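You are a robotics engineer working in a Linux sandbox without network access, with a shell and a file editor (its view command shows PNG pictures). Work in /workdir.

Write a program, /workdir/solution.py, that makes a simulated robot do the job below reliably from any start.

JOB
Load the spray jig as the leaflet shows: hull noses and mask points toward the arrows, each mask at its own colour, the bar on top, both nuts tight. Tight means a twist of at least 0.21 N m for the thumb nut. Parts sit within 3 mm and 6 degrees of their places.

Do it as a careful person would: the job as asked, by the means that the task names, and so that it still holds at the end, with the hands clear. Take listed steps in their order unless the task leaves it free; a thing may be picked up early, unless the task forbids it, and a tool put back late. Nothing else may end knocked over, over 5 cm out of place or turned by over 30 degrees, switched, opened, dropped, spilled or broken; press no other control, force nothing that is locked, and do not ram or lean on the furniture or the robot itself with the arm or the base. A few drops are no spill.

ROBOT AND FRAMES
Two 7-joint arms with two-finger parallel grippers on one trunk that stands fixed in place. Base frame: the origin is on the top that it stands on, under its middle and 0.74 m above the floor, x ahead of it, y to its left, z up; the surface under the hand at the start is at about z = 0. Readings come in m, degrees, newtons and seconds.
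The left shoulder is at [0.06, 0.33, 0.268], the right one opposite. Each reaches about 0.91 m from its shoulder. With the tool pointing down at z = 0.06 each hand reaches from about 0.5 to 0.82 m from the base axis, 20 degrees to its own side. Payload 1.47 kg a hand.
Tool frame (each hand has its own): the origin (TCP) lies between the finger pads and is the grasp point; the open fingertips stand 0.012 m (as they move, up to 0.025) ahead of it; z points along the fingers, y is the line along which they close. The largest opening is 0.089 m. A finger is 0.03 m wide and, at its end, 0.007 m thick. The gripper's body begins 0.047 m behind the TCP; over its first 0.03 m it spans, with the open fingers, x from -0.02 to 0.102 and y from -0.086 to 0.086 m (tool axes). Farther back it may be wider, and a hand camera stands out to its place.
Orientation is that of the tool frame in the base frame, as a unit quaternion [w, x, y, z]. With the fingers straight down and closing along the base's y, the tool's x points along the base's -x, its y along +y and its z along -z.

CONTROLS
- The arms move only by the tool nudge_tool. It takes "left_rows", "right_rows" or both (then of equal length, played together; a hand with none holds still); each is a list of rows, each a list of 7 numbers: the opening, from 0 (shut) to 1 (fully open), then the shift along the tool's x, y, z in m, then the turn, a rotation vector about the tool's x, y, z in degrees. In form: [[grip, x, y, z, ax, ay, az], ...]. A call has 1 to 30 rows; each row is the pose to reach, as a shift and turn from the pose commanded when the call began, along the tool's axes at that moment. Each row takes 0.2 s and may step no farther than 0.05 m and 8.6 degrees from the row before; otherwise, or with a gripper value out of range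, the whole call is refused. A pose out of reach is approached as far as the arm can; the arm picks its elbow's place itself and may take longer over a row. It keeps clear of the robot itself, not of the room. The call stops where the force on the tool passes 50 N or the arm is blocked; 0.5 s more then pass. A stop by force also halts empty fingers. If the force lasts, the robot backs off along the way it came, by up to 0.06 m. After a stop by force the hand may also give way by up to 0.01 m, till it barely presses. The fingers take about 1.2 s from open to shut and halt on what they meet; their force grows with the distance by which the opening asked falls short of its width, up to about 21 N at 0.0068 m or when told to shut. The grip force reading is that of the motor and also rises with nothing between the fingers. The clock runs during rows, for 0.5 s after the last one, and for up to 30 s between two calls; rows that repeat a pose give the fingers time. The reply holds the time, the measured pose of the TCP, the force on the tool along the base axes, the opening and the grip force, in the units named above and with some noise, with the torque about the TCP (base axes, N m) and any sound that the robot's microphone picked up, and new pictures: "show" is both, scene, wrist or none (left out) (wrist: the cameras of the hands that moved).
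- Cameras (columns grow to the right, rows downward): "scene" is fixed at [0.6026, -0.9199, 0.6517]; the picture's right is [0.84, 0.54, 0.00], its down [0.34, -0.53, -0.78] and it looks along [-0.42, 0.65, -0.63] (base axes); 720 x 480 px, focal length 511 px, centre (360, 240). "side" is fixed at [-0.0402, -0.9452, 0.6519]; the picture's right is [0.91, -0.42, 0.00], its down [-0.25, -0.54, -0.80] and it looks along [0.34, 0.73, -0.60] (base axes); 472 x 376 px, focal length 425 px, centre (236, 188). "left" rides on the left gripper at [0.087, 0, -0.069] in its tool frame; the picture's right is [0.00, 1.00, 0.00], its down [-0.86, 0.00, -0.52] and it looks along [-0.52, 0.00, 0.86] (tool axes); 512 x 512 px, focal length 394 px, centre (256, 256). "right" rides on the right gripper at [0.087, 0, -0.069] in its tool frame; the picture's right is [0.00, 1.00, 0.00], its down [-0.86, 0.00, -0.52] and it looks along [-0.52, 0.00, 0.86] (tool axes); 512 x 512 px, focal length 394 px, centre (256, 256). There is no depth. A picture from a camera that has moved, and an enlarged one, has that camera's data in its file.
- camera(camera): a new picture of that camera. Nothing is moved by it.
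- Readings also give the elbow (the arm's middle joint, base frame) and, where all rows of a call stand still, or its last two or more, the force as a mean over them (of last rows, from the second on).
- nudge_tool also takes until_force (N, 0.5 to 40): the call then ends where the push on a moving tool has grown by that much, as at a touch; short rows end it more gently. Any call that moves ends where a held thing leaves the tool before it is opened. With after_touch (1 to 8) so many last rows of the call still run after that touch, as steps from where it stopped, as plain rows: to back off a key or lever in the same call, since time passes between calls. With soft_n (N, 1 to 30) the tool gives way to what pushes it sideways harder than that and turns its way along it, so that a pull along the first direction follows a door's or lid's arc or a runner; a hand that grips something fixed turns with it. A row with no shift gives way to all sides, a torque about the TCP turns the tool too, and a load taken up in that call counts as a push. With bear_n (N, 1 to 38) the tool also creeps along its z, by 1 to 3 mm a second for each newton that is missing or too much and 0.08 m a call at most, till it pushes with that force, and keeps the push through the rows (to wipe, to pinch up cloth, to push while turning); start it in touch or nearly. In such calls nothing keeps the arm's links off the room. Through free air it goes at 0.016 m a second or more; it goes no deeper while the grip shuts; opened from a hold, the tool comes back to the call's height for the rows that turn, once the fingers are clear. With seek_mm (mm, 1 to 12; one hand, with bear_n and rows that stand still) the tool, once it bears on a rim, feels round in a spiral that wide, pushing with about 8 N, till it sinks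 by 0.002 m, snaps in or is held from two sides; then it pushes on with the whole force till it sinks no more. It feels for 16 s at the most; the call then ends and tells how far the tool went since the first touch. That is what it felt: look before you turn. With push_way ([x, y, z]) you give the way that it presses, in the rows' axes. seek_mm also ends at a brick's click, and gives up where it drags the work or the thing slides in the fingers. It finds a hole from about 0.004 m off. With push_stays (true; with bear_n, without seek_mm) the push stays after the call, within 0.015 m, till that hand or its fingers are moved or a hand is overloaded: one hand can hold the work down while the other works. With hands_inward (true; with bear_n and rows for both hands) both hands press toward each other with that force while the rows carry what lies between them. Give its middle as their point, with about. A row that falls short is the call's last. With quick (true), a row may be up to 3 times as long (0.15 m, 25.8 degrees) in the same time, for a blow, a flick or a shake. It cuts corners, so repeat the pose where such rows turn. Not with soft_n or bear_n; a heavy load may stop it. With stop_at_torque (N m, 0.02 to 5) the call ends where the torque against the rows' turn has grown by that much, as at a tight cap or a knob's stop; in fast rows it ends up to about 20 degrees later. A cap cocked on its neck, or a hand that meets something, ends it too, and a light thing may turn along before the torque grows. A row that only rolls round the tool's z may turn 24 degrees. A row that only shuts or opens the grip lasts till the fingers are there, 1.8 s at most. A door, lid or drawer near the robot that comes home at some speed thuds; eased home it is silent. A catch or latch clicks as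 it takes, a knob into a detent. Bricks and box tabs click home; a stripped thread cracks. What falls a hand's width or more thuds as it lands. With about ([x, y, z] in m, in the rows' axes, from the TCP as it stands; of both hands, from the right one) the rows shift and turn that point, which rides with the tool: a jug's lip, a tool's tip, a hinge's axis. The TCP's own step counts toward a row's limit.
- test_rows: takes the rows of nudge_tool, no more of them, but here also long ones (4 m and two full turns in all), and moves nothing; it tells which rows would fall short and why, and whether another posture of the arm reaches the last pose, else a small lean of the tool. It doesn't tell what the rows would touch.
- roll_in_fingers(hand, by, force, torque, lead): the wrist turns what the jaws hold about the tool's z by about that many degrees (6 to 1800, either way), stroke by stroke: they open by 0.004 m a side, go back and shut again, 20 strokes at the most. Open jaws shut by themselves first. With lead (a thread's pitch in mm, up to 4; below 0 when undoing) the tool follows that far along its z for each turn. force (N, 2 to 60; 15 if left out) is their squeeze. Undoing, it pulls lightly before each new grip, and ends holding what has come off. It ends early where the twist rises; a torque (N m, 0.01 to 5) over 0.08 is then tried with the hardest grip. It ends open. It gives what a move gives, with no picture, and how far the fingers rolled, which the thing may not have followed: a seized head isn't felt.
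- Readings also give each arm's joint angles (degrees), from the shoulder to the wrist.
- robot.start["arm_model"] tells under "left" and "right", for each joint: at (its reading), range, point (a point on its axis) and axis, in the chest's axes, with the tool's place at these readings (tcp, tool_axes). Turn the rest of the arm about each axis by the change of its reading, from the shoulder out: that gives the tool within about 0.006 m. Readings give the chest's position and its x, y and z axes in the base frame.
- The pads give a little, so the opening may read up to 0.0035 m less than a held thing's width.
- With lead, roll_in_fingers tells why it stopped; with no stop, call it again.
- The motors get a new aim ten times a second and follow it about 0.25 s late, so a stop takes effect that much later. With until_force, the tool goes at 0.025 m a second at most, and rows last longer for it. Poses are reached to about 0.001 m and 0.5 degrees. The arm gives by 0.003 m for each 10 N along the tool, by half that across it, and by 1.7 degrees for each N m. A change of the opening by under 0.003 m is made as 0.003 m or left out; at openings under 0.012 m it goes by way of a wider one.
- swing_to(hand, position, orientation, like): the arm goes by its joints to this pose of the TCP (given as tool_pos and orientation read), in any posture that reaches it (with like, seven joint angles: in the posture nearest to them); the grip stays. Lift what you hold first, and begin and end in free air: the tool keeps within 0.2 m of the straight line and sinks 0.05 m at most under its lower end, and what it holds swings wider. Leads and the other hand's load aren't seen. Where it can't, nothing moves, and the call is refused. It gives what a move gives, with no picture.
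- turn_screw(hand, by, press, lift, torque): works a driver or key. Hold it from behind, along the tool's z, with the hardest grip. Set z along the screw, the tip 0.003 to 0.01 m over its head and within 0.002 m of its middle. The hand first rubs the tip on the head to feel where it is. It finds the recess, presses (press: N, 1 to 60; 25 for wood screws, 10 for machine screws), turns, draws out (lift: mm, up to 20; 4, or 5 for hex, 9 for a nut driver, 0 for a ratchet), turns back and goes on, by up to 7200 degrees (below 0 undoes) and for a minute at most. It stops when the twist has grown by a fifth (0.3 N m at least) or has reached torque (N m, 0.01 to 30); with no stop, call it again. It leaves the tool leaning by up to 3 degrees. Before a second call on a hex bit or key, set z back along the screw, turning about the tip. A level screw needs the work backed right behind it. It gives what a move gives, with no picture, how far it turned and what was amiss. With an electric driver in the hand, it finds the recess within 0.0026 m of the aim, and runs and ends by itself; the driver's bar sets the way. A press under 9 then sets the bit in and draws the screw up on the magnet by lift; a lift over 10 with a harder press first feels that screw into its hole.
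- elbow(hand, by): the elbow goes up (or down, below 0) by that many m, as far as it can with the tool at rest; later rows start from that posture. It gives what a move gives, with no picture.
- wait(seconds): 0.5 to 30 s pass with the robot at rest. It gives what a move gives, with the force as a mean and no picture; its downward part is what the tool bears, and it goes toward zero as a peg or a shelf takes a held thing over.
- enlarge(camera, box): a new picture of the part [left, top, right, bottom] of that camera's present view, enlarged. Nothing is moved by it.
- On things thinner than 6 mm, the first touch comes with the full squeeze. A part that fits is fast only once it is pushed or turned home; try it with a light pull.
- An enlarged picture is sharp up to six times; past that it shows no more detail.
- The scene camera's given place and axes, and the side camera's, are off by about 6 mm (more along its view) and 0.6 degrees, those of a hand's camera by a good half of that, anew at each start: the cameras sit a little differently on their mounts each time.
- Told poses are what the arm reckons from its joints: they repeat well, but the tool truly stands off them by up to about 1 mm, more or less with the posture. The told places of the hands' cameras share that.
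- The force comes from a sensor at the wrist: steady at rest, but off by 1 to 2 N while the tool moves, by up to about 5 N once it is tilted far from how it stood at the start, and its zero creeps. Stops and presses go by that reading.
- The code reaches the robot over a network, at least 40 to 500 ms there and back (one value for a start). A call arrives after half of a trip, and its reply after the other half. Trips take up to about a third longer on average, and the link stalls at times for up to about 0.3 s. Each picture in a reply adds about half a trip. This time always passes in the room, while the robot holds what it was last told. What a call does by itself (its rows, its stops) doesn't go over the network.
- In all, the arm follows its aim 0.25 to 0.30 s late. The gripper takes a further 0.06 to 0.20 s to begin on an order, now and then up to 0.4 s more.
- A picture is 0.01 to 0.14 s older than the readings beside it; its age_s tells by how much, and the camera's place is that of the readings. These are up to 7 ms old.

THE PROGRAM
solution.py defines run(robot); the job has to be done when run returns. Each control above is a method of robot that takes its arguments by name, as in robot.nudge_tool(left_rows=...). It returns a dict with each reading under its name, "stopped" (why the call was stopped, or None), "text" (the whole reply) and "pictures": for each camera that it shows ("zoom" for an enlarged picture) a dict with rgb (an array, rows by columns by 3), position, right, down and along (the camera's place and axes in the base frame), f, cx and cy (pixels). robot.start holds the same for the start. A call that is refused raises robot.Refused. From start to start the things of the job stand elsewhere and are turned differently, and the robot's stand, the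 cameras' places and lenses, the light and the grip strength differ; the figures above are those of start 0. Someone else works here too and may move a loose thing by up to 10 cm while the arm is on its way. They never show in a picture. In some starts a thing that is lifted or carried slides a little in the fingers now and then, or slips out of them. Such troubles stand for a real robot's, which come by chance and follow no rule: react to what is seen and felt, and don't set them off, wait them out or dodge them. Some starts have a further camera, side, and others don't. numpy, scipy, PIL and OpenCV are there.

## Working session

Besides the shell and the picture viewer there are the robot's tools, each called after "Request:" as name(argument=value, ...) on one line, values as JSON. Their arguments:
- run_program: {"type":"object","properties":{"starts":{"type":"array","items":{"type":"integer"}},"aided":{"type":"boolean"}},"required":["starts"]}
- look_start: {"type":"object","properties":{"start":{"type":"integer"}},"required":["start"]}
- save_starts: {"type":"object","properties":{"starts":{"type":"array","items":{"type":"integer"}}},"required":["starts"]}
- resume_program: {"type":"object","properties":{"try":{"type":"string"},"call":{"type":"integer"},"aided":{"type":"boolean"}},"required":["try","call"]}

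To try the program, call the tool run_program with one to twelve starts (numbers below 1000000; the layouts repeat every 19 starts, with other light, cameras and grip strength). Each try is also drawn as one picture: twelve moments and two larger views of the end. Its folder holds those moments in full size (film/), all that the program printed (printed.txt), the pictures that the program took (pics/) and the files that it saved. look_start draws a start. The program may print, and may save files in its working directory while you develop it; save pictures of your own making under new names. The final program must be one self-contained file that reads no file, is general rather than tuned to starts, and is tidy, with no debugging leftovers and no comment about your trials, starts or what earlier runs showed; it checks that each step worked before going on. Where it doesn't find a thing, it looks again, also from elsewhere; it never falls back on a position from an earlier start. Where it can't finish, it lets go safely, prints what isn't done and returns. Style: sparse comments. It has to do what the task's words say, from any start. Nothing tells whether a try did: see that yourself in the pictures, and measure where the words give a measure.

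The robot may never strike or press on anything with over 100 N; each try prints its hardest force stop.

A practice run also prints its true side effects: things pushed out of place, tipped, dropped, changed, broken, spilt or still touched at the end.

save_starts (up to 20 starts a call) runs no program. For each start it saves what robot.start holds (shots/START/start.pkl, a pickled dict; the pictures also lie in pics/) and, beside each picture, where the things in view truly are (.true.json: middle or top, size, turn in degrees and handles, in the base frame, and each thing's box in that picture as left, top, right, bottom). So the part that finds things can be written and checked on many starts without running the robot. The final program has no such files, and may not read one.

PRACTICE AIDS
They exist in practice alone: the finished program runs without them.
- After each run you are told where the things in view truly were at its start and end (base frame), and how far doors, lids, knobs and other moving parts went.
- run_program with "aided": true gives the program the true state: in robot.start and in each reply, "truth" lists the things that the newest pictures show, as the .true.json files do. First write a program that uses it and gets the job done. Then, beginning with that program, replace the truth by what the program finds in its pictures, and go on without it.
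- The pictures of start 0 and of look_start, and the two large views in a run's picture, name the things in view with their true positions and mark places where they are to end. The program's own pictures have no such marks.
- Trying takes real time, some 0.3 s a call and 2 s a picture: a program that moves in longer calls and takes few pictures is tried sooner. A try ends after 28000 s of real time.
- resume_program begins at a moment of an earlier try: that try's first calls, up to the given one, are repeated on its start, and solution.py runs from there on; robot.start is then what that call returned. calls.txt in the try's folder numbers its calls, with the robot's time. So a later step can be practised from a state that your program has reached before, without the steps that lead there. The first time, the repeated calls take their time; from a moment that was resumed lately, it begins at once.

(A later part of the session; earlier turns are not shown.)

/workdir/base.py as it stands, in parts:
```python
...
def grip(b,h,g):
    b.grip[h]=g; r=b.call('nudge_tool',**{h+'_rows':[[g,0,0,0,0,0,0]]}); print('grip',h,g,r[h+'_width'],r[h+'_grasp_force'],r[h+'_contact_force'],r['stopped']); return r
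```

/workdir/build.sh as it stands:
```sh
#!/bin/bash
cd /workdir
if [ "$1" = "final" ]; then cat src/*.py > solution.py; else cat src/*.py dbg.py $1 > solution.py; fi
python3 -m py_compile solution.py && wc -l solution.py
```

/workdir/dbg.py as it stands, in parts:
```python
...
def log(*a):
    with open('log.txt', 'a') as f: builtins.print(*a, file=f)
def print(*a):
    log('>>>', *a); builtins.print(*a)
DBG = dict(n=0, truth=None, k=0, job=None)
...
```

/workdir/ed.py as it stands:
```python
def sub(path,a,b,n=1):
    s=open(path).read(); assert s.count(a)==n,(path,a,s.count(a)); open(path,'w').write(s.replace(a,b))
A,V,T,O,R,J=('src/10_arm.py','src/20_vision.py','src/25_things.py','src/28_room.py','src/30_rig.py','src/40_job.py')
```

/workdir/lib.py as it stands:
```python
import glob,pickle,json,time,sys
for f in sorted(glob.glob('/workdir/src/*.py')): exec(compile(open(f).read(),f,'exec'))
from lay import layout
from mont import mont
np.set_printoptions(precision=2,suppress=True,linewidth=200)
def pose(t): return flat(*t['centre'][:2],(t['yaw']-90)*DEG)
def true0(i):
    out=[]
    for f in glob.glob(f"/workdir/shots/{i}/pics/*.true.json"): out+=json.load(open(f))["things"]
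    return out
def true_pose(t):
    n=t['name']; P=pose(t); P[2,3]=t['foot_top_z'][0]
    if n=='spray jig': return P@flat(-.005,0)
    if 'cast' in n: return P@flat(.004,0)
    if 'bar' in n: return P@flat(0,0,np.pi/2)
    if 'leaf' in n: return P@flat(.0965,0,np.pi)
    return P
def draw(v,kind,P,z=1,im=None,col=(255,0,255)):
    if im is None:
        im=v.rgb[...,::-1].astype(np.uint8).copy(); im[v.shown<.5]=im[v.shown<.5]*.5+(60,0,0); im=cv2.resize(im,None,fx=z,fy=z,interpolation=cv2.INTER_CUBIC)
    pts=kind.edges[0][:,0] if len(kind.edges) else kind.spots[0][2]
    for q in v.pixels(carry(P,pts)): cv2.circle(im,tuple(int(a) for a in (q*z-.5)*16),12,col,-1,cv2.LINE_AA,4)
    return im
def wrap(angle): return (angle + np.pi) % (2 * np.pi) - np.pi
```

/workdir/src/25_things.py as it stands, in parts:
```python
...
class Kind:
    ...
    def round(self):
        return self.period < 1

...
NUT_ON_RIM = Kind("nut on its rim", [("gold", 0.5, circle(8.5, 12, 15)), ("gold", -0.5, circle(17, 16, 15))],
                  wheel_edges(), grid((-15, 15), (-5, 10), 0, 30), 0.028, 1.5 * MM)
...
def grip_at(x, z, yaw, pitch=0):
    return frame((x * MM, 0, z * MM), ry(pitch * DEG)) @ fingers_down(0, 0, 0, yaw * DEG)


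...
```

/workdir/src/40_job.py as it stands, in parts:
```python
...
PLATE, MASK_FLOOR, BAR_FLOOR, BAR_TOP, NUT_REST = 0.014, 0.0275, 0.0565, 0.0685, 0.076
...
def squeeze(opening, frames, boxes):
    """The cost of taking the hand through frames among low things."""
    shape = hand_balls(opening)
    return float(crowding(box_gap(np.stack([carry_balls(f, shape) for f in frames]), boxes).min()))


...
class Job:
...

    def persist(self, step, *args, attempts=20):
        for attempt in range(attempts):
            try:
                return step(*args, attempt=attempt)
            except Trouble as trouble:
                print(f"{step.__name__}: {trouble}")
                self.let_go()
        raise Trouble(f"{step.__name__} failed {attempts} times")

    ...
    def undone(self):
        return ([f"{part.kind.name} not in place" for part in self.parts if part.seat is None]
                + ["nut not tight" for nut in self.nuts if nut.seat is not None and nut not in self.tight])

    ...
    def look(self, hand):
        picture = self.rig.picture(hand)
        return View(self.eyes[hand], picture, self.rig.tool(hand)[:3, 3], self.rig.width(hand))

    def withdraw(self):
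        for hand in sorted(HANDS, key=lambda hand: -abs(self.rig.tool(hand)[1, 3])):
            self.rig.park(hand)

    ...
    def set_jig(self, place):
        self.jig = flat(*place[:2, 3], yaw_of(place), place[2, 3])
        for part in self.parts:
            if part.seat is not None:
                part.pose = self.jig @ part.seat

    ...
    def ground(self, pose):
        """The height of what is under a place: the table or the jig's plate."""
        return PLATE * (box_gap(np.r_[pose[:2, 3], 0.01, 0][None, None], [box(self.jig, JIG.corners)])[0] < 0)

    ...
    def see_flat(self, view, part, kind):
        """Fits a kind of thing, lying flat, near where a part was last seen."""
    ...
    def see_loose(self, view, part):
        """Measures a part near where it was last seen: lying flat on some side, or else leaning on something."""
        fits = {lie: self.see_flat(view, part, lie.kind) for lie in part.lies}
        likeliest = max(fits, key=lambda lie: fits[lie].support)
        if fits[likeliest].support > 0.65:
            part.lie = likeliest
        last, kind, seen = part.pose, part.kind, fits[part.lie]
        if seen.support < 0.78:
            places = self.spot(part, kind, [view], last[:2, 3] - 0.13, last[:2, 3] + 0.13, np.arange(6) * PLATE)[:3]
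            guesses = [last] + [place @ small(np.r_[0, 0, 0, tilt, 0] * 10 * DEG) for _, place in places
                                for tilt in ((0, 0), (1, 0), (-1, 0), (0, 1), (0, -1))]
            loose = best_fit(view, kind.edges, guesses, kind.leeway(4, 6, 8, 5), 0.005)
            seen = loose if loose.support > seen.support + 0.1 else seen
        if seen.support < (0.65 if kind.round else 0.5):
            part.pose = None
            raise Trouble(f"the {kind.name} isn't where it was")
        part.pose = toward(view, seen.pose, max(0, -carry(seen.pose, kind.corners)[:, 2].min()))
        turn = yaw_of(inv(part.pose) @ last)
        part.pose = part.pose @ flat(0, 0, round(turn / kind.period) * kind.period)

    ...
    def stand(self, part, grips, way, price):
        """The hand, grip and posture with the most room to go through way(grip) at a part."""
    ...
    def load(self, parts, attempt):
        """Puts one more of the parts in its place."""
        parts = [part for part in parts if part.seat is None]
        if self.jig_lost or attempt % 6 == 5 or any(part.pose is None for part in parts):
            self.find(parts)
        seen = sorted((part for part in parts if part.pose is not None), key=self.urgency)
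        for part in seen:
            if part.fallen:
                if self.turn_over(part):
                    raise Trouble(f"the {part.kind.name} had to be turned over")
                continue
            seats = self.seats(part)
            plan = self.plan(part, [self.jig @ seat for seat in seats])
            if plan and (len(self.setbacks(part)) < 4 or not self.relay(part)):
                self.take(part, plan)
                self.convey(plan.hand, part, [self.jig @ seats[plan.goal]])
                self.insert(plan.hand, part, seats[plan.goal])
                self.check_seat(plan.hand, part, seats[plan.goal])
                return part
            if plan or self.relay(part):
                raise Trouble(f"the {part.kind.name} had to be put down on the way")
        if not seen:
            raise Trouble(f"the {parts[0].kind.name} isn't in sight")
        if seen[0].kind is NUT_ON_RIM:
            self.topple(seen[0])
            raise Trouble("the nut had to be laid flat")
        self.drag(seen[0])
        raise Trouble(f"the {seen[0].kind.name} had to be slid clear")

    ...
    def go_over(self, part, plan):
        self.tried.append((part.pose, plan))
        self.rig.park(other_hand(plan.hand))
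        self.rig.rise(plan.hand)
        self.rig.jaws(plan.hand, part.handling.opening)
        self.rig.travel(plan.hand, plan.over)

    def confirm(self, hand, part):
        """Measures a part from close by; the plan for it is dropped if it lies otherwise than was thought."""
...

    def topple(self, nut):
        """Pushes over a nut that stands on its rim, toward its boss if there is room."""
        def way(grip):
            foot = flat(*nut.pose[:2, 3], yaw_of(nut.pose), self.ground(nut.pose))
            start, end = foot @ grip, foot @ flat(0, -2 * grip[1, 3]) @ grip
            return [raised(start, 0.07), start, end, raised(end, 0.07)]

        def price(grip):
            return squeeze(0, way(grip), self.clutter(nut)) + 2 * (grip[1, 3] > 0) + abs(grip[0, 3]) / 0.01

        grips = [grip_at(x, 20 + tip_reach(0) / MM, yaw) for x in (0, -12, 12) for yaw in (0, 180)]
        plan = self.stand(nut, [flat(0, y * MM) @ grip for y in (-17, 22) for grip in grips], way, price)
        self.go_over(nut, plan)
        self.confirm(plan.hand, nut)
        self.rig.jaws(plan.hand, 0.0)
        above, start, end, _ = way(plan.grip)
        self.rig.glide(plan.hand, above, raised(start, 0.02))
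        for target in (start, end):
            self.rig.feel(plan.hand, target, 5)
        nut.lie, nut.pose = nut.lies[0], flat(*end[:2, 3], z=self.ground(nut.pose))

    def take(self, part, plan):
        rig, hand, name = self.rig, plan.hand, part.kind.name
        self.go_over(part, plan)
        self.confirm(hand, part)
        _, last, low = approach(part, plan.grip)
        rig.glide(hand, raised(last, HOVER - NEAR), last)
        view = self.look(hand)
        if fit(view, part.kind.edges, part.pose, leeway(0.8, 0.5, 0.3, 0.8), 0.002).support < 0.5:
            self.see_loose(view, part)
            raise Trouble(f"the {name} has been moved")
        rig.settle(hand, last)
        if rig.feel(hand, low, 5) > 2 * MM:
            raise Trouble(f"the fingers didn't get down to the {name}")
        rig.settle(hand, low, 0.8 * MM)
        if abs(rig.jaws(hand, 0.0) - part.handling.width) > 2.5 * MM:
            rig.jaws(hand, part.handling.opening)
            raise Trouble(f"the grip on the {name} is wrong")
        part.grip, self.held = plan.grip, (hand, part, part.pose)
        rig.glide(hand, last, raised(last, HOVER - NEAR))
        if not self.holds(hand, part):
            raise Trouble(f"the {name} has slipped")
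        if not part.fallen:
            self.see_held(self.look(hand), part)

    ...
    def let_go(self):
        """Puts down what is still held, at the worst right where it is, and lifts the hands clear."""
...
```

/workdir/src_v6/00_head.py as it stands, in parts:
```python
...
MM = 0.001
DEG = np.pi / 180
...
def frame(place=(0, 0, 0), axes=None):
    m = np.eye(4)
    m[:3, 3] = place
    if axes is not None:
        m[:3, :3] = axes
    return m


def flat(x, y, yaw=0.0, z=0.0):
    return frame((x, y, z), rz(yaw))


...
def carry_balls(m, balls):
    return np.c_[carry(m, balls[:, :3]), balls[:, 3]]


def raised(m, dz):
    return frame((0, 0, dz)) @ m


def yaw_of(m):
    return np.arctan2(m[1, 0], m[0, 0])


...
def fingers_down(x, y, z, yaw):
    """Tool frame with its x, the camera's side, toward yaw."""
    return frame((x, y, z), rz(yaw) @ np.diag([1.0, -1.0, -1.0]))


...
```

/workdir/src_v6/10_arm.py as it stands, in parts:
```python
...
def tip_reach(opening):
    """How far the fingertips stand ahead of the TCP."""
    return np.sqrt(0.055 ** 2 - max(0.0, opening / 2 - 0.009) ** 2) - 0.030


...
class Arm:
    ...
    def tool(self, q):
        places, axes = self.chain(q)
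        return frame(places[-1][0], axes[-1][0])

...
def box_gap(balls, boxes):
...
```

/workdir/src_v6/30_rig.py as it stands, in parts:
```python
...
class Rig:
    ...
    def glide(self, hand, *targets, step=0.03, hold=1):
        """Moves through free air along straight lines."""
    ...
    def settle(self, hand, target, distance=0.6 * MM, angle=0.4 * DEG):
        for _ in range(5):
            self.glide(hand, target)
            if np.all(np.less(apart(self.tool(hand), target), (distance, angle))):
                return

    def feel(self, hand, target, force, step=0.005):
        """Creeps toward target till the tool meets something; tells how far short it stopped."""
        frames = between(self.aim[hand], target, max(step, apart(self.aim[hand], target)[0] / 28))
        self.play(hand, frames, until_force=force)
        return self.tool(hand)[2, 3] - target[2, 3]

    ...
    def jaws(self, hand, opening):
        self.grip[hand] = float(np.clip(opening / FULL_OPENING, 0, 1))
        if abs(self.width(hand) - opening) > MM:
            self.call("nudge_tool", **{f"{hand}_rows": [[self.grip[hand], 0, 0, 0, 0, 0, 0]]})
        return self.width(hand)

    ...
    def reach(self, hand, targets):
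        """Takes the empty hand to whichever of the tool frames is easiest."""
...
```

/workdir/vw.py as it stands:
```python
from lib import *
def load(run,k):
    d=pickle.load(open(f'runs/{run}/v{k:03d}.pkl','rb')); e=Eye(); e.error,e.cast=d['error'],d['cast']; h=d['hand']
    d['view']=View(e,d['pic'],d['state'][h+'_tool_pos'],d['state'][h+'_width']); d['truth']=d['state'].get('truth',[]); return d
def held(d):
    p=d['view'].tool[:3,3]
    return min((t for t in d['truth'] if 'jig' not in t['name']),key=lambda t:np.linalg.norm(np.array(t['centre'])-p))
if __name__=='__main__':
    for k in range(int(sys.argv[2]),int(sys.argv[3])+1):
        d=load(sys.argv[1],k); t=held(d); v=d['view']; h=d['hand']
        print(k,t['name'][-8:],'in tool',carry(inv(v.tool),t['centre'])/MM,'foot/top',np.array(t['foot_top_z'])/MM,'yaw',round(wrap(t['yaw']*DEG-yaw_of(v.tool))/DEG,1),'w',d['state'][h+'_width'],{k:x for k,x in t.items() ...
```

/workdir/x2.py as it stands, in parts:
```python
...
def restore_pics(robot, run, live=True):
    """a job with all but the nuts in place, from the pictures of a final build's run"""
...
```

```bash
cd /workdir; export OMP_NUM_THREADS=1 OPENBLAS_NUM_THREADS=1; cat > t66.py <<'EOF'
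from vw import *
import re,collections
exec(open('x_resume.py').read())
job=restore_pics(None,'059_start219',False); nut=job.nuts[0]
job.room.open_at=lambda p: True
for p in job.parts: p.pose=p.seat=None
C=collections.Counter(); worst=0
for f in sorted(glob.glob('runs/04[5-9]_*/log.txt')+glob.glob('runs/05[0-8]_*/log.txt')):
    run=f.split('/')[1]
    for k,name,sup in re.findall(r'v(\d+) see_loose ((?:upturned )?nut) ([\d.]+)/\d+ moved',open(f).read()):
        try: d=load(run,int(k))
        except Exception as e: continue
        v=d['view']; job.jig=d['jig']
        c=[p for n,p,g,s in d['parts'] if 'nut' in n and p is not None and s is None]
        nut.pose=min(c,key=lambda p:np.linalg.norm(p[:2,3]-v.tool[:2,3])); nut.lie=nut.lies[0]
        fits=[round(float(job.see_flat(v,nut,l.kind).support),2) for l in nut.lies]
        C[name,int(np.argmax(fits))]+=1; worst=max(worst,fits[2])
        if fits[2]>.58 or max(fits)<.75: print(run,k,name,sup,fits)
print(C,worst)
EOF
python3 t66.py
cat > x_lean.py <<'EOF'
def stage_lean(job, d, boss_toward):
    """experiment: stand the nut of 219 along the plate's edge, d from it, and tip it toward the plate"""
    rig, nut, hand = job.rig, job.nuts[0], 'left'
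    job.withdraw(); rig.jaws(hand, .03)
    rig.reach(hand, [fingers_down(.216, .044, .13, 0)])
    nut.pose, nut.lie = flat(.216, .046, 179 * DEG), nut.lies[2]; job.see_loose(job.look(hand), nut)
    P = flat(*nut.pose[:2, 3], yaw_of(nut.pose)); g = flat(0, .0025) @ grip_at(0, 17 + 25, 180)
    rig.glide(hand, raised(P @ g, .03)); rig.settle(hand, P @ g); log('width', rig.jaws(hand, 0))
    rig.glide(hand, raised(P @ g, .03))
    edge_x = job.jig[0, 3] - .084
    Q = flat(edge_x - d - .005, .06, (-90 if boss_toward else 90) * DEG)
    rig.glide(hand, frame((-.02, 0, .03)) @ P @ g, frame((-.02, 0, .03)) @ Q @ g, raised(Q @ g, .03)); rig.feel(hand, raised(Q @ g, -.002), 3); rig.jaws(hand, .024)
    rig.glide(hand, raised(rig.tool(hand), .03)); rig.jaws(hand, 0)
    S = frame((-.024, 0, .004)) @ Q @ g
    rig.glide(hand, raised(S, .03), S); rig.feel(hand, frame((.011 + (.002 if boss_toward else -.002) + min(.018, 2 * d + .003), 0, 0)) @ S, 2, .002)
    rig.glide(hand, raised(rig.tool(hand), .08)); nut.pose = None; nut.lie = nut.lies[0]
    job.look(hand); log('STAGED', [(t['centre'], t['yaw'], t['tilt']) for t in DBG['truth'] or [] if 'nut' in t['name']])
EOF
cat > x1.py <<'EOF'
def run(robot):
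    job = restore_pics(robot, '059_start219')
    job.nuts[1].seat = flat(0, .148, 0, BAR_TOP); job.set_jig(job.jig); job.tight = [job.nuts[1]]
    stage_lean(job, .008, False)
    try: job.persist(job.load, job.nuts, attempts=8)
    except Trouble as t: print(t)
    job.let_go(); job.withdraw(); print(job.undone())
EOF
cat x_resume.py x_lean.py x1.py > x2.py; ./build.sh x2.py
```

```text
047_start101 011 nut 0.97 [0.97, 0.4, 0.63]
048_start101 074 nut 0.97 [0.97, 0.57, 0.61]
048_start101 082 upturned nut 0.90 [0.49, 0.9, 0.61]
048_start101 084 nut 0.97 [0.97, 0.4, 0.63]
049_start108 084 nut 0.96 [0.96, 0.44, 0.63]
049_start109 078 nut 1.00 [1.0, 0.53, 0.61]
049_start109 085 nut 0.94 [0.94, 0.46, 0.63]
049_start110 063 nut 0.99 [0.99, 0.51, 0.68]
049_start110 070 nut 0.96 [0.96, 0.4, 0.63]
049_start114 057 nut 0.99 [0.99, 0.51, 0.63]
049_start115 063 nut 0.99 [0.99, 0.57, 0.68]
049_start115 070 nut 0.97 [0.97, 0.54, 0.63]
049_start116 060 nut 0.96 [0.96, 0.35, 0.61]
049_start116 067 nut 0.96 [0.96, 0.49, 0.63]
049_start117 063 nut 1.00 [1.0, 0.46, 0.63]
049_start117 070 nut 0.97 [0.97, 0.51, 0.63]
049_start119 063 nut 0.97 [0.97, 0.43, 0.61]
049_start119 070 nut 0.97 [0.97, 0.51, 0.63]
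051_start105 057 nut 1.00 [1.0, 0.6, 0.63]
051_start117 070 nut 0.97 [0.97, 0.58, 0.61]
051_start120 057 nut 1.00 [1.0, 0.61, 0.61]
051_start122 064 nut 0.99 [0.99, 0.58, 0.63]
051_start124 057 nut 1.00 [1.0, 0.57, 0.61]
051_start125 066 nut 1.00 [1.0, 0.61, 0.76]
051_start126 063 nut 0.99 [0.99, 0.61, 0.61]
051_start126 070 nut 0.97 [0.97, 0.6, 0.66]
051_start127 066 nut 0.97 [0.97, 0.54, 0.61]
051_start77 068 nut 0.99 [0.99, 0.6, 0.63]
051_start99 057 nut 0.97 [0.97, 0.6, 0.61]
053_start205 057 nut 0.99 [0.99, 0.6, 0.61]
053_start205 064 nut 0.97 [0.97, 0.5, 0.61]
053_start205 071 upturned nut 0.96 [0.47, 0.96, 0.61]
053_start205 073 nut 0.96 [0.96, 0.5, 0.63]
053_start208 060 nut 0.99 [0.99, 0.58, 0.71]
055_start205 005 nut 0.99 [0.99, 0.56, 0.61]
056_start205 005 nut 1.00 [1.0, 0.57, 0.61]
056_start205 013 nut 0.89 [0.49, 0.43, 0.0]
056_start205 014 nut 0.93 [0.54, 0.53, 0.34]
057_start101 085 nut 0.99 [0.99, 0.57, 0.63]
058_start99 075 nut 0.97 [0.97, 0.58, 0.63]
Counter({('nut', 0): 73, ('upturned nut', 1): 16}) 0.76
2099 solution.py
```

Request:
resume_program(try="059_start219", call=456, aided=true)

```text
start 219: the program ran to its end; ended at 1078 s after 112 calls; force stops 0; side effects: none; picture: runs/062_start219/film.png
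truly, at the start (base frame, m): spray jig middle [0.312, 0.03, 0.041], turned -90.0 degrees; plain sand casting middle [0.352, 0.24, 0.011], turned 95.0 degrees; green spray mask middle [0.456, -0.343, 0.015], turned 129.0 degrees; plain sand casting middle [0.316, 0.338, 0.011], turned -139.0 degrees; brown spray mask middle [0.25, -0.197, 0.015], turned -102.0 degrees; plain sand casting middle [0.529, 0.376, 0.011], turned 111.0 degrees; white spray mask middle [0.299, -0.323, 0.015], turned 112.0 degrees; clamp bar middle [0.433, -0.033, 0.006], turned -94.0 degrees; thumb nut middle [0.465, 0.203, 0.008], turned 53.0 degrees; thumb nut middle [0.509, -0.229, 0.008], turned 105.0 degrees; spray jig leaflet middle [0.615, 0.03, 0.133], turned -90.0 degrees; green paint jar middle [0.656, -0.29, 0.036], turned -102.0 degrees; brown paint jar middle [0.668, -0.365, 0.036], turned -88.0 degrees; white paint jar middle [0.656, -0.44, 0.036], turned -74.0 degrees
truly, at the end (base frame, m): spray jig middle [0.312, 0.031, 0.041], turned -90.0 degrees; plain sand casting middle [0.321, 0.12, 0.025], turned -90.0 degrees; green spray mask middle [0.317, 0.121, 0.042], turned -90.0 degrees; plain sand casting middle [0.321, 0.03, 0.025], turned -90.0 degrees; brown spray mask middle [0.317, 0.031, 0.042], turned -90.0 degrees; plain sand casting middle [0.321, -0.059, 0.025], turned -90.0 degrees; white spray mask middle [0.317, -0.059, 0.042], turned -89.0 degrees; clamp bar middle [0.317, 0.032, 0.063], turned -90.0 degrees; thumb nut middle [0.316, 0.179, 0.084], turned -13.0 degrees; thumb nut middle [0.317, -0.117, 0.076], turned 91.0 degrees
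load: the nut on its rim lies otherwise than planned for
load: the nut on its rim lies otherwise than planned for
load: the nut on its rim lies otherwise than planned for
load: the nut had to be laid flat
['nut not tight']
```

```bash
cd /workdir; cat runs/062_start219/log.txt | cut -c1-220
```

```text
      v001 see_loose nut on its rim 0.95/19 moved [-0.5 -0.2  0. ] [-0.   0.  -0.4] 
width 0.0148
   #11 t=886 nudge_tool: stopped in row 7 (left hand): touch
   #11 feel -> 2.6 mm (0.0s)
   #16 t=894 nudge_tool: stopped in row 11 (left hand): touch
   #16 feel -> 0.5 mm (0.0s)
STAGED [([0.225, 0.059, 0.015], -90.0, 90), ([0.317, -0.118, 0.076], 91.0, 0)]
#18 t=896 load  {'attempt': 0}
#18 t=896 find  
#58 t=973 turn_over nut on its rim 
#58 t=973 plan nut on its rim 
      v017 see_loose nut on its rim 0.74/48 moved [-0.9  4.4  3.7] [20.6  3.2 67.6] 
>>> load: the nut on its rim lies otherwise than planned for
#64 t=1005 load  {'attempt': 1}
#64 t=1005 turn_over nut on its rim 
#64 t=1005 plan nut on its rim 
      v018 see_loose nut on its rim 0.84/32 moved [-2.3 -5.3 -1.8] [-17.2   9.5   6.9] 
>>> load: the nut on its rim lies otherwise than planned for
#68 t=1013 load  {'attempt': 2}
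#68 t=1013 turn_over nut on its rim 
#68 t=1013 plan nut on its rim 
      v019 see_loose nut on its rim 1.00/33 moved [-1.7  1.5  1.1] [3.7 3.2 0.9] 
>>> load: the nut on its rim lies otherwise than planned for
#71 t=1018 load  {'attempt': 3}
#71 t=1018 turn_over nut on its rim 
#71 t=1018 plan nut on its rim 
      v020 see_loose nut on its rim 0.95/33 moved [-1.1 -0.9  0.8] [-1.7  3.5 -0.8] 
   #76 feel -> 0.1 mm (0.0s)
   #77 t=1030 nudge_tool: stopped in row 4 (left hand): touch
   #77 feel -> 1.7 mm (0.0s)
>>> load: the nut had to be laid flat
#78 t=1031 load  {'attempt': 4}
#78 t=1031 plan nut 
   #78 plan -> left 5.1 grip [ 0.   0.  27.1] yaw 0 goal 2 (1.4s)
#78 t=1031 take nut 
      v021 see_loose nut 0.99/26 moved [-12.   -0.3   0. ] [-0. -0.  0.] err [-0.5  0.1  0. ] [ 0. -0. 99.]
   #89 feel -> -0.0 mm (0.0s)
      v023 see_held nut 1.00/1 moved [-0.1 -0.1 -0.1] [ 0.   0.1 -0. ] err [-0.2  0.6 -0.1] [ -0.   0. 103.]
#94 t=1054 convey left nut 
#95 t=1055 insert left nut 
      v024 see_held nut 1.00/1 moved [-0.1  0.  -0.1] [ 0. -0.  0.] err [-0.   0.  -0.5] [  0.1  -0.  102.9]
      v024 see_jig jig 0.81/1 moved [0.8 0.1 0.2] [0.  0.  0.5] err [-0.6 -0.7  0.2] [0.  0.  0.2]
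      v024 see_stud jig 0.71/15 moved [-1.   0.3  0. ] [0. 0. 0.] err [-1.6 -0.4  0.2] [0.  0.  0.2]
      v025 see_held nut 1.00/1 moved [-0.1  0.  -0.1] [ 0.   0.1 -0. ] err [ 0.  -0.8  0.1] [ -0.    0.1 102.9]
   #105 t=1067 nudge_tool: stopped in row 7 (left hand): touch
   #105 feel -> 9.1 mm (0.0s)
   #107 t=1069 nudge_tool: stopped in row 4 (left hand): touch
   #107 feel -> 10.1 mm (0.0s)
   #109 t=1073 nudge_tool: the left tool went since the first touch: [-0.0021, 0.0007, -0.006] | stopped in row 3 (left hand): it sank and bears again, or is held from two sides; the commanded pose is now the measured on
   #109 seek -> 5.9 mm (0.0s)
      v025 check_seat nut 0.00/0 moved [0. 0. 0.] [0. 0. 0.] err [0.1 2.2 0.2] [  0.    0.  103.2]
>>> ['nut not tight']
```

```bash
cd /workdir; sed -i 's/min(.018, 2 \* d + .003), 0, 0)) @ S, 2, .002)/.014, 0, 0)) @ S, 5, .002)/' x_lean.py; sed -i 's/stage_lean(job, .008, False)/stage_lean(job, .017, False)/' x1.py; cat x_resume.py x_lean.py x1.py > x2.py; ./build.sh x2.py
```

```text
2099 solution.py
```

Request:
resume_program(try="059_start219", call=456, aided=true)

```text
start 219: the program ran to its end; ended at 1058 s after 105 calls; force stops 0; side effects: none; picture: runs/063_start219/film.png
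truly, at the start (base frame, m): spray jig middle [0.312, 0.03, 0.041], turned -90.0 degrees; plain sand casting middle [0.352, 0.24, 0.011], turned 95.0 degrees; green spray mask middle [0.456, -0.343, 0.015], turned 129.0 degrees; plain sand casting middle [0.316, 0.338, 0.011], turned -139.0 degrees; brown spray mask middle [0.25, -0.197, 0.015], turned -102.0 degrees; plain sand casting middle [0.529, 0.376, 0.011], turned 111.0 degrees; white spray mask middle [0.299, -0.323, 0.015], turned 112.0 degrees; clamp bar middle [0.433, -0.033, 0.006], turned -94.0 degrees; thumb nut middle [0.465, 0.203, 0.008], turned 53.0 degrees; thumb nut middle [0.509, -0.229, 0.008], turned 105.0 degrees; spray jig leaflet middle [0.615, 0.03, 0.133], turned -90.0 degrees; green paint jar middle [0.656, -0.29, 0.036], turned -102.0 degrees; brown paint jar middle [0.668, -0.365, 0.036], turned -88.0 degrees; white paint jar middle [0.656, -0.44, 0.036], turned -74.0 degrees
truly, at the end (base frame, m): spray jig middle [0.312, 0.03, 0.041], turned -90.0 degrees; plain sand casting middle [0.322, 0.12, 0.025], turned -90.0 degrees; green spray mask middle [0.317, 0.12, 0.042], turned -90.0 degrees; plain sand casting middle [0.322, 0.03, 0.025], turned -90.0 degrees; brown spray mask middle [0.318, 0.03, 0.042], turned -90.0 degrees; plain sand casting middle [0.322, -0.06, 0.025], turned -90.0 degrees; white spray mask middle [0.318, -0.059, 0.042], turned -90.0 degrees; clamp bar middle [0.318, 0.031, 0.063], turned -90.0 degrees; thumb nut middle [0.317, 0.178, 0.084], turned -14.0 degrees; thumb nut middle [0.317, -0.118, 0.076], turned 91.0 degrees
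load: the nut on its rim lies otherwise than planned for
load: the nut on its rim lies otherwise than planned for
load: the nut on its rim lies otherwise than planned for
load: the nut had to be laid flat
['nut not tight']
```

```bash
cd /workdir; cat runs/063_start219/log.txt | cut -c1-200
```

```text
      v001 see_loose nut on its rim 0.89/22 moved [-0.5 -0.2  0. ] [-0.   0.  -0.2] 
width 0.0148
   #11 t=885 nudge_tool: stopped in row 7 (left hand): touch
   #11 feel -> 1.9 mm (0.0s)
   #16 feel -> 0.1 mm (0.0s)
STAGED [([0.222, 0.06, 0.015], -90.0, 90), ([0.317, -0.118, 0.076], 91.0, 0)]
#18 t=895 load  {'attempt': 0}
#18 t=895 find  
#58 t=974 turn_over nut on its rim 
#58 t=974 plan nut on its rim 
      v017 see_loose nut on its rim 0.66/48 moved [2.3 0.  0. ] [ 0. -0. 74.] 
>>> load: the nut on its rim lies otherwise than planned for
#64 t=996 load  {'attempt': 1}
#64 t=996 turn_over nut on its rim 
#64 t=996 plan nut on its rim 
      v018 see_loose nut on its rim 1.00/33 moved [-1.4  1.8  1.1] [3.3 3.3 2. ] 
>>> load: the nut on its rim lies otherwise than planned for
#68 t=1004 load  {'attempt': 2}
#68 t=1004 turn_over nut on its rim 
#68 t=1004 plan nut on its rim 
      v019 see_loose nut on its rim 0.95/33 moved [-1.6  0.1  1.1] [1.4 4.3 1. ] 
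>>> load: the nut on its rim lies otherwise than planned for
#71 t=1009 load  {'attempt': 3}
#71 t=1009 turn_over nut on its rim 
#71 t=1009 plan nut on its rim 
      v020 see_loose nut on its rim 0.95/33 moved [-0.9 -0.   0.5] [ 0.   2.4 -0.4] 
   #76 feel -> 0.0 mm (0.0s)
   #77 feel -> -0.3 mm (0.0s)
>>> load: the nut had to be laid flat
#78 t=1021 load  {'attempt': 4}
#78 t=1021 plan nut 
   #78 plan -> left 4.5 grip [ 0.   0.  27.1] yaw 0 goal 2 (0.7s)
#78 t=1021 take nut 
      v021 see_loose nut 0.97/26 moved [-10.8   4.2   0. ] [-0. -0.  0.] err [-0.8  0.   0. ] [  0.  -0. 104.]
   #85 feel -> 0.3 mm (0.0s)
      v023 see_held nut 1.00/1 moved [-0.1 -0.  -0.4] [ 0.   0.2 -0. ] err [-0.1 -0.2 -0.1] [ -0.3   0.3 104.7]
#91 t=1040 convey left nut 
#92 t=1042 insert left nut 
      v024 see_held nut 1.00/1 moved [-0.1  0.  -0.1] [0.  0.1 0. ] err [0.1 0.3 0. ] [ -0.1   0.  104.7]
      v024 see_jig jig 0.79/1 moved [0.6 0.2 0.3] [0.  0.  0.4] err [-0.8 -0.6  0.3] [0.  0.  0.2]
      v024 see_stud jig 0.96/1 moved [-0.1  0.2 -0. ] [0. 0. 0.] err [-0.9 -0.4  0.3] [0.  0.  0.2]
      v025 see_held nut 1.00/1 moved [-0.   0.  -0.1] [ 0. -0.  0.] err [-0.9 -0.2 -0.7] [ -0.    0.  104.2]
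   #102 t=1053 nudge_tool: stopped in row 9 (left hand): touch
   #102 feel -> 3.4 mm (0.0s)
      v025 check_seat nut 0.00/0 moved [0. 0. 0.] [0. 0. 0.] err [-0.5  0.3  0.3] [  0.    0.  104.2]
>>> ['nut not tight']
```

```bash
cd /workdir; python3 - <<'EOF'
from ed import *
sub(J,'''        grips = [grip_at(x, 20 + tip_reach(0) / MM, yaw) for x in (0, -12, 12) for yaw in (0, 180)]
        plan = self.stand(nut, [flat(0, y * MM) @ grip for y in (-17, 22) for grip in grips], way, price)
''','''        grips = [flat(0, y * MM, z=tip_reach(0)) @ grip_at(x, z, yaw)
                 for y, z in ((-17, 20), (20, 25.5)) for x in (0, -12, 12) for yaw in (0, 180)]
        plan = self.stand(nut, grips, way, price)
''')
sub(J,'''        if seen.support < 0.78:
''','''        if seen.support < (0.65 if kind is NUT_ON_RIM else 0.78):
''')
sub('x_lean.py','S = frame((-.024, 0, .004))','S = frame((-.02, 0, .0085))')
sub('x_lean.py','+ .014, 0, 0))','+ .012, 0, 0))')
sub('x1.py','.017','.011')
EOF
cat x_resume.py x_lean.py x1.py > x2.py; ./build.sh x2.py
```

```text
2100 solution.py
```

Request:
resume_program(try="059_start219", call=456, aided=true)

```text
start 219: the program ran to its end; ended at 1063 s after 106 calls; force stops 0; side effects: none; picture: runs/064_start219/film.png
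truly, at the start (base frame, m): spray jig middle [0.312, 0.03, 0.041], turned -90.0 degrees; plain sand casting middle [0.352, 0.24, 0.011], turned 95.0 degrees; green spray mask middle [0.456, -0.343, 0.015], turned 129.0 degrees; plain sand casting middle [0.316, 0.338, 0.011], turned -139.0 degrees; brown spray mask middle [0.25, -0.197, 0.015], turned -102.0 degrees; plain sand casting middle [0.529, 0.376, 0.011], turned 111.0 degrees; white spray mask middle [0.299, -0.323, 0.015], turned 112.0 degrees; clamp bar middle [0.433, -0.033, 0.006], turned -94.0 degrees; thumb nut middle [0.465, 0.203, 0.008], turned 53.0 degrees; thumb nut middle [0.509, -0.229, 0.008], turned 105.0 degrees; spray jig leaflet middle [0.615, 0.03, 0.133], turned -90.0 degrees; green paint jar middle [0.656, -0.29, 0.036], turned -102.0 degrees; brown paint jar middle [0.668, -0.365, 0.036], turned -88.0 degrees; white paint jar middle [0.656, -0.44, 0.036], turned -74.0 degrees
truly, at the end (base frame, m): spray jig middle [0.312, 0.03, 0.041], turned -90.0 degrees; plain sand casting middle [0.321, 0.12, 0.025], turned -90.0 degrees; green spray mask middle [0.317, 0.12, 0.042], turned -90.0 degrees; plain sand casting middle [0.322, 0.03, 0.025], turned -90.0 degrees; brown spray mask middle [0.318, 0.03, 0.042], turned -90.0 degrees; plain sand casting middle [0.321, -0.06, 0.025], turned -90.0 degrees; white spray mask middle [0.317, -0.059, 0.042], turned -90.0 degrees; clamp bar middle [0.317, 0.031, 0.063], turned -90.0 degrees; thumb nut middle [0.317, 0.178, 0.084], turned -12.0 degrees; thumb nut middle [0.317, -0.118, 0.076], turned 91.0 degrees
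load: the nut on its rim lies otherwise than planned for
load: the nut on its rim lies otherwise than planned for
load: the nut had to be laid flat
['nut not tight']
```

```bash
cd /workdir; cat runs/064_start219/log.txt | cut -c1-200
```

```text
      v001 see_loose nut on its rim 0.97/19 moved [-0.5 -0.3  0. ] [-0.   0.  -0.2] 
width 0.0148
   #15 t=890 nudge_tool: stopped in row 7 (left hand): touch
   #15 feel -> 2.1 mm (0.0s)
   #20 t=898 nudge_tool: stopped in row 8 (left hand): touch
   #20 feel -> 1.6 mm (0.0s)
STAGED [([0.216, 0.06, 0.015], -90.0, 90), ([0.317, -0.118, 0.076], 91.0, 0)]
#22 t=900 load  {'attempt': 0}
#22 t=900 find  
#62 t=978 turn_over nut on its rim 
#62 t=978 plan nut on its rim 
      v017 see_loose nut on its rim 0.79/32 moved [ 1.4 -1.   0. ] [-0.  -0.  15.2] 
>>> load: the nut on its rim lies otherwise than planned for
#68 t=1008 load  {'attempt': 1}
#68 t=1008 turn_over nut on its rim 
#68 t=1008 plan nut on its rim 
      v018 see_loose nut on its rim 1.00/33 moved [-1.6  1.5  1.3] [4.2 3.7 1.6] 
>>> load: the nut on its rim lies otherwise than planned for
#71 t=1013 load  {'attempt': 2}
#71 t=1013 turn_over nut on its rim 
#71 t=1013 plan nut on its rim 
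      v019 see_loose nut on its rim 0.95/33 moved [-1.6 -0.2  0.9] [0.5 3.5 0.5] 
   #76 feel -> 0.1 mm (0.0s)
   #77 t=1023 nudge_tool: stopped in row 5 (left hand): touch
   #77 feel -> 0.3 mm (0.0s)
>>> load: the nut had to be laid flat
#78 t=1024 load  {'attempt': 3}
#78 t=1024 plan nut 
   #78 plan -> left 4.7 grip [ 0.   0.  27.1] yaw 0 goal 2 (1.1s)
#78 t=1024 take nut 
      v020 see_loose nut 0.99/26 moved [-10.5   2.3   0. ] [-0. -0.  0.] err [-0.8  0.1  0. ] [  0.  -0. 102.]
   #86 feel -> 0.4 mm (0.0s)
      v022 see_held nut 1.00/1 moved [-0.1 -0.1  0.3] [-0.  -0.3 -0. ] err [0.1 0.3 0.6] [  0.4  -0.5 101.4]
#92 t=1045 convey left nut 
#93 t=1047 insert left nut 
      v023 see_held nut 1.00/1 moved [-0.1 -0.  -0.1] [-0.  -0.1 -0. ] err [-0.2  0.5  0.5] [ -0.2  -0.3 101.8]
      v023 see_jig jig 0.80/1 moved [0.7 0.2 0.3] [0.  0.  0.5] err [-0.7 -0.6  0.3] [0.  0.  0.2]
      v023 see_stud jig 0.79/15 moved [-0.2 -0.1 -0. ] [0. 0. 0.] err [-0.9 -0.7  0.3] [0.  0.  0.2]
      v024 see_held nut 1.00/1 moved [-0.1 -0.  -0.1] [-0.  0.  0.] err [-0.6 -0.2  0.6] [ -0.2  -0.4 101.8]
   #103 t=1058 nudge_tool: stopped in row 9 (left hand): touch
   #103 feel -> 3.5 mm (0.0s)
      v024 check_seat nut 0.00/0 moved [0. 0. 0.] [0. 0. 0.] err [-0.8  0.3  0.3] [  0.    0.  102.2]
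>>> ['nut not tight']
```

```bash
cd /workdir; python3 - <<'EOF'
from ed import *
s=open(J).read(); a=s.index('    def topple('); b=s.index('    def take(')
open(J,'w').write(s[:a]+'''    def topple(self, nut):
        """Pushes a nut that stands on its rim over onto its boss; pushed from the boss's side, it slides clear."""
        clutter = self.clutter(nut)

        def way(grip):
            foot = flat(*nut.pose[:2, 3], yaw_of(nut.pose), self.ground(nut.pose))
            start, end = foot @ grip, foot @ flat(0, -2 * grip[1, 3]) @ grip
            return [raised(start, 0.07), start, end, raised(end, 0.07)]

        def price(grip):
            landing = carry_balls(nut.pose, np.array([(0, -1.2 * grip[1, 3], 0.012, 0.011)]))
            return (squeeze(0, way(grip), clutter) + 4 * (box_gap(landing[None], clutter)[0] < 0)
                    + 2 * (grip[1, 3] > 0) + abs(grip[0, 3]) / 0.01)

        grips = [flat(0, y * MM, z=tip_reach(0)) @ grip_at(x, 20, yaw)
                 for y in (-17, 22) for x in (0, -12, 12) for yaw in (0, 180)]
        plan = self.stand(nut, grips, way, price)
        self.go_over(nut, plan)
        self.confirm(plan.hand, nut)
        self.rig.jaws(plan.hand, 0.0)
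        above, start, end, _ = way(plan.grip)
        self.rig.glide(plan.hand, above, raised(start, 0.02))
        for target in (start, end):
            self.rig.feel(plan.hand, target, 5)
        nut.lie, nut.pose = nut.lies[0], flat(*end[:2, 3], z=self.ground(nut.pose))

'''+s[b:])
sub(J,'"the nut had to be laid flat"','"the nut had to be pushed off its rim"')
sub('x_lean.py','S = frame((-.02, 0, .0085))','S = frame((-.017, 0, .005))')
sub('x_lean.py','+ .012, 0, 0))','+ .003, 0, 0))')
sub('x1.py','.011, False','.016, True')
EOF
cat x_resume.py x_lean.py x1.py > x2.py; ./build.sh x2.py
```

```text
2104 solution.py
```

Request:
resume_program(try="059_start219", call=456, aided=true)

```text
start 219: the program ran to its end; ended at 1126 s after 132 calls; force stops 0; side effects: none; picture: runs/065_start219/film.png
truly, at the start (base frame, m): spray jig middle [0.312, 0.03, 0.041], turned -90.0 degrees; plain sand casting middle [0.352, 0.24, 0.011], turned 95.0 degrees; green spray mask middle [0.456, -0.343, 0.015], turned 129.0 degrees; plain sand casting middle [0.316, 0.338, 0.011], turned -139.0 degrees; brown spray mask middle [0.25, -0.197, 0.015], turned -102.0 degrees; plain sand casting middle [0.529, 0.376, 0.011], turned 111.0 degrees; white spray mask middle [0.299, -0.323, 0.015], turned 112.0 degrees; clamp bar middle [0.433, -0.033, 0.006], turned -94.0 degrees; thumb nut middle [0.465, 0.203, 0.008], turned 53.0 degrees; thumb nut middle [0.509, -0.229, 0.008], turned 105.0 degrees; spray jig leaflet middle [0.615, 0.03, 0.133], turned -90.0 degrees; green paint jar middle [0.656, -0.29, 0.036], turned -102.0 degrees; brown paint jar middle [0.668, -0.365, 0.036], turned -88.0 degrees; white paint jar middle [0.656, -0.44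, 0.036], turned -74.0 degrees
truly, at the end (base frame, m): spray jig middle [0.312, 0.03, 0.041], turned -90.0 degrees; plain sand casting middle [0.322, 0.12, 0.025], turned -90.0 degrees; green spray mask middle [0.317, 0.12, 0.042], turned -90.0 degrees; plain sand casting middle [0.322, 0.03, 0.025], turned -90.0 degrees; brown spray mask middle [0.318, 0.03, 0.042], turned -90.0 degrees; plain sand casting middle [0.321, -0.06, 0.025], turned -90.0 degrees; white spray mask middle [0.318, -0.059, 0.042], turned -90.0 degrees; clamp bar middle [0.318, 0.031, 0.063], turned -90.0 degrees; thumb nut middle [0.224, 0.059, 0.014], turned 154.0 degrees; thumb nut middle [0.317, -0.118, 0.076], turned 91.0 degrees
load: the nut isn't where it was
load: the nut isn't where it was
load: the nut on its rim lies otherwise than planned for
load: the nut on its rim lies otherwise than planned for
load: the nut on its rim lies otherwise than planned for
load: the nut on its rim lies otherwise than planned for
load: the nut on its rim lies otherwise than planned for
load: the nut on its rim lies otherwise than planned for
load failed 8 times
['nut on its rim not in place']
```

```bash
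cd /workdir; cat runs/065_start219/log.txt | cut -c1-200
```

```text
      v001 see_loose nut on its rim 0.87/32 moved [-0.4 -0.3  0. ] [-0.   0.  -0.2] 
width 0.0152
   #11 t=884 nudge_tool: stopped in row 7 (left hand): touch
   #11 feel -> 1.9 mm (0.0s)
   #16 feel -> -0.2 mm (0.0s)
STAGED [([0.224, 0.059, 0.014], 154.0, 57), ([0.317, -0.118, 0.076], 91.0, 0)]
#18 t=894 load  {'attempt': 0}
#18 t=894 find  
#38 t=929 plan nut 
#38 t=929 relay nut 
#38 t=929 plan nut 
#38 t=929 drag nut 
      v010 see_loose nut 0.51/48  
>>> load: the nut isn't where it was
#43 t=946 load  {'attempt': 1}
#43 t=946 find  
#53 t=960 plan nut 
#53 t=960 relay nut 
#53 t=960 plan nut 
#53 t=960 drag nut 
      v015 see_loose nut 0.61/48  
>>> load: the nut isn't where it was
#60 t=978 load  {'attempt': 2}
#60 t=978 find  
   #63 REFUSED swing_to was refused: it found no way there; nothing moved
   #63 POSTURE right from [ -4. -13.   2.  29.   1. 164. -10.] asked [  0. -25.   0.  75.   0. 100.   0.] got [ -4. -13.   2.  29.   1. 164. -10.]
#73 t=999 plan nut 
#73 t=999 relay nut 
#73 t=999 plan nut 
#73 t=999 drag nut 
      v020 see_loose nut on its rim 0.66/32 moved [-1.  1.  0.] [  -0.     0.  -102.1] 
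>>> load: the nut on its rim lies otherwise than planned for
#78 t=1016 load  {'attempt': 3}
#78 t=1016 turn_over nut on its rim 
#78 t=1016 plan nut on its rim 
      v021 see_loose nut on its rim 0.71/32 moved [0.7 0.5 0. ] [-0.  -0.  26.3] 
>>> load: the nut on its rim lies otherwise than planned for
#86 t=1030 load  {'attempt': 4}
#86 t=1030 turn_over nut on its rim 
#86 t=1030 plan nut on its rim 
      v022 see_loose nut on its rim 1.00/33 moved [ 0.4 -1.5  1.5] [ -3.2  -3.7 -25.2] 
>>> load: the nut on its rim lies otherwise than planned for
#93 t=1045 load  {'attempt': 5}
#93 t=1045 find  
#113 t=1082 plan nut 
#113 t=1082 relay nut 
#113 t=1082 plan nut 
#113 t=1082 drag nut 
      v030 see_loose nut on its rim 0.68/32 moved [-1.   0.9  0. ] [  -0.     0.  -102.3] 
>>> load: the nut on its rim lies otherwise than planned for
#118 t=1097 load  {'attempt': 6}
#118 t=1097 turn_over nut on its rim 
#118 t=1097 plan nut on its rim 
      v031 see_loose nut on its rim 0.95/33 moved [-1.6 -0.5  2. ] [-2.7  6.6 24.5] 
>>> load: the nut on its rim lies otherwise than planned for
#125 t=1113 load  {'attempt': 7}
#125 t=1113 turn_over nut on its rim 
#125 t=1113 plan nut on its rim 
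      v032 see_loose nut on its rim 0.92/33 moved [-2.1  1.7  1. ] [ 8.8  3.4 16. ] 
>>> load: the nut on its rim lies otherwise than planned for
>>> load failed 8 times
>>> ['nut on its rim not in place']
```

```bash
cd /workdir; python3 - <<'EOF'
from ed import *
s=open(J).read(); a=s.index('    def topple('); b=s.index('    def take(')
open(J,'w').write(s[:a]+'''    def topple(self, nut):
        """Pushes a nut that stands or leans on its rim along its axis, toward its boss if there is room."""
        rig, clutter = self.rig, self.clutter(nut)

        def way(grip):
            foot = flat(*nut.pose[:2, 3], yaw_of(nut.pose), self.ground(nut.pose))
            start, end = foot @ grip, foot @ flat(0, -1.7 * grip[1, 3]) @ grip
            return [raised(start, 0.07), start, end, raised(end, 0.07)]

        def price(grip):
            landing = carry_balls(nut.pose, np.array([(0, -grip[1, 3], 0.012, 0.011)]))
            return (squeeze(0, way(grip), clutter) + 4 * (box_gap(landing[None], clutter)[0] < 0)
                    + 2 * (grip[1, 3] > 0) + abs(grip[0, 3]) / 0.01)

        grips = [flat(0, y * MM, z=tip_reach(0)) @ grip_at(x, 20, yaw)
                 for y in (-24, 24) for x in (0, -12, 12) for yaw in (0, 180)]
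        plan = self.stand(nut, grips, way, price)
        self.go_over(nut, plan)
        self.see_loose(self.look(plan.hand), nut)
        self.tried.pop()
        if nut.kind is NUT_ON_RIM:
            plan = self.stand(nut, grips, way, price)
            self.go_over(nut, plan)
            rig.jaws(plan.hand, 0.0)
            above, start, end, _ = way(plan.grip)
            rig.glide(plan.hand, above, raised(start, 0.02))
            for target in (start, end):
                rig.feel(plan.hand, target, 5)
            nut.lie, nut.pose = nut.lies[0], flat(*end[:2, 3], z=self.ground(nut.pose))

'''+s[b:])
sub(J,'"the nut had to be pushed off its rim"','"the nut wasn\'t lying flat"')
sub('x1.py','attempts=8','attempts=20')
EOF
cat x_resume.py x_lean.py x1.py > x2.py; ./build.sh x2.py
```

```text
2108 solution.py
```

Request:
resume_program(try="059_start219", call=456, aided=true)

```text
start 219: the program ran to its end; ended at 1281 s after 218 calls; force stops 0; side effects: none; picture: runs/066_start219/film.png
truly, at the start (base frame, m): spray jig middle [0.312, 0.03, 0.041], turned -90.0 degrees; plain sand casting middle [0.352, 0.24, 0.011], turned 95.0 degrees; green spray mask middle [0.456, -0.343, 0.015], turned 129.0 degrees; plain sand casting middle [0.316, 0.338, 0.011], turned -139.0 degrees; brown spray mask middle [0.25, -0.197, 0.015], turned -102.0 degrees; plain sand casting middle [0.529, 0.376, 0.011], turned 111.0 degrees; white spray mask middle [0.299, -0.323, 0.015], turned 112.0 degrees; clamp bar middle [0.433, -0.033, 0.006], turned -94.0 degrees; thumb nut middle [0.465, 0.203, 0.008], turned 53.0 degrees; thumb nut middle [0.509, -0.229, 0.008], turned 105.0 degrees; spray jig leaflet middle [0.615, 0.03, 0.133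], turned -90.0 degrees; green paint jar middle [0.656, -0.29, 0.036], turned -102.0 degrees; brown paint jar middle [0.668, -0.365, 0.036], turned -88.0 degrees; white paint jar middle [0.656, -0.44, 0.036], turned -74.0 degrees
truly, at the end (base frame, m): spray jig middle [0.312, 0.03, 0.041], turned -90.0 degrees; plain sand casting middle [0.322, 0.12, 0.025], turned -90.0 degrees; green spray mask middle [0.317, 0.12, 0.042], turned -90.0 degrees; plain sand casting middle [0.322, 0.03, 0.025], turned -90.0 degrees; brown spray mask middle [0.318, 0.03, 0.042], turned -90.0 degrees; plain sand casting middle [0.321, -0.06, 0.025], turned -90.0 degrees; white spray mask middle [0.317, -0.059, 0.042], turned -90.0 degrees; clamp bar middle [0.318, 0.031, 0.063], turned -90.0 degrees; thumb nut middle [0.317, 0.178, 0.084], turned 164.0 degrees; thumb nut middle [0.317, -0.118, 0.076], turned 91.0 degrees
load: the nut isn't where it was
load: the nut isn't where it was
load: the nut isn't where it was
load: the nut isn't where it was
load: the nut isn't where it was
load: the nut on its rim lies otherwise than planned for
load: the nut wasn't lying flat
load: the nut had to be put down on the way
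['nut not tight']
```

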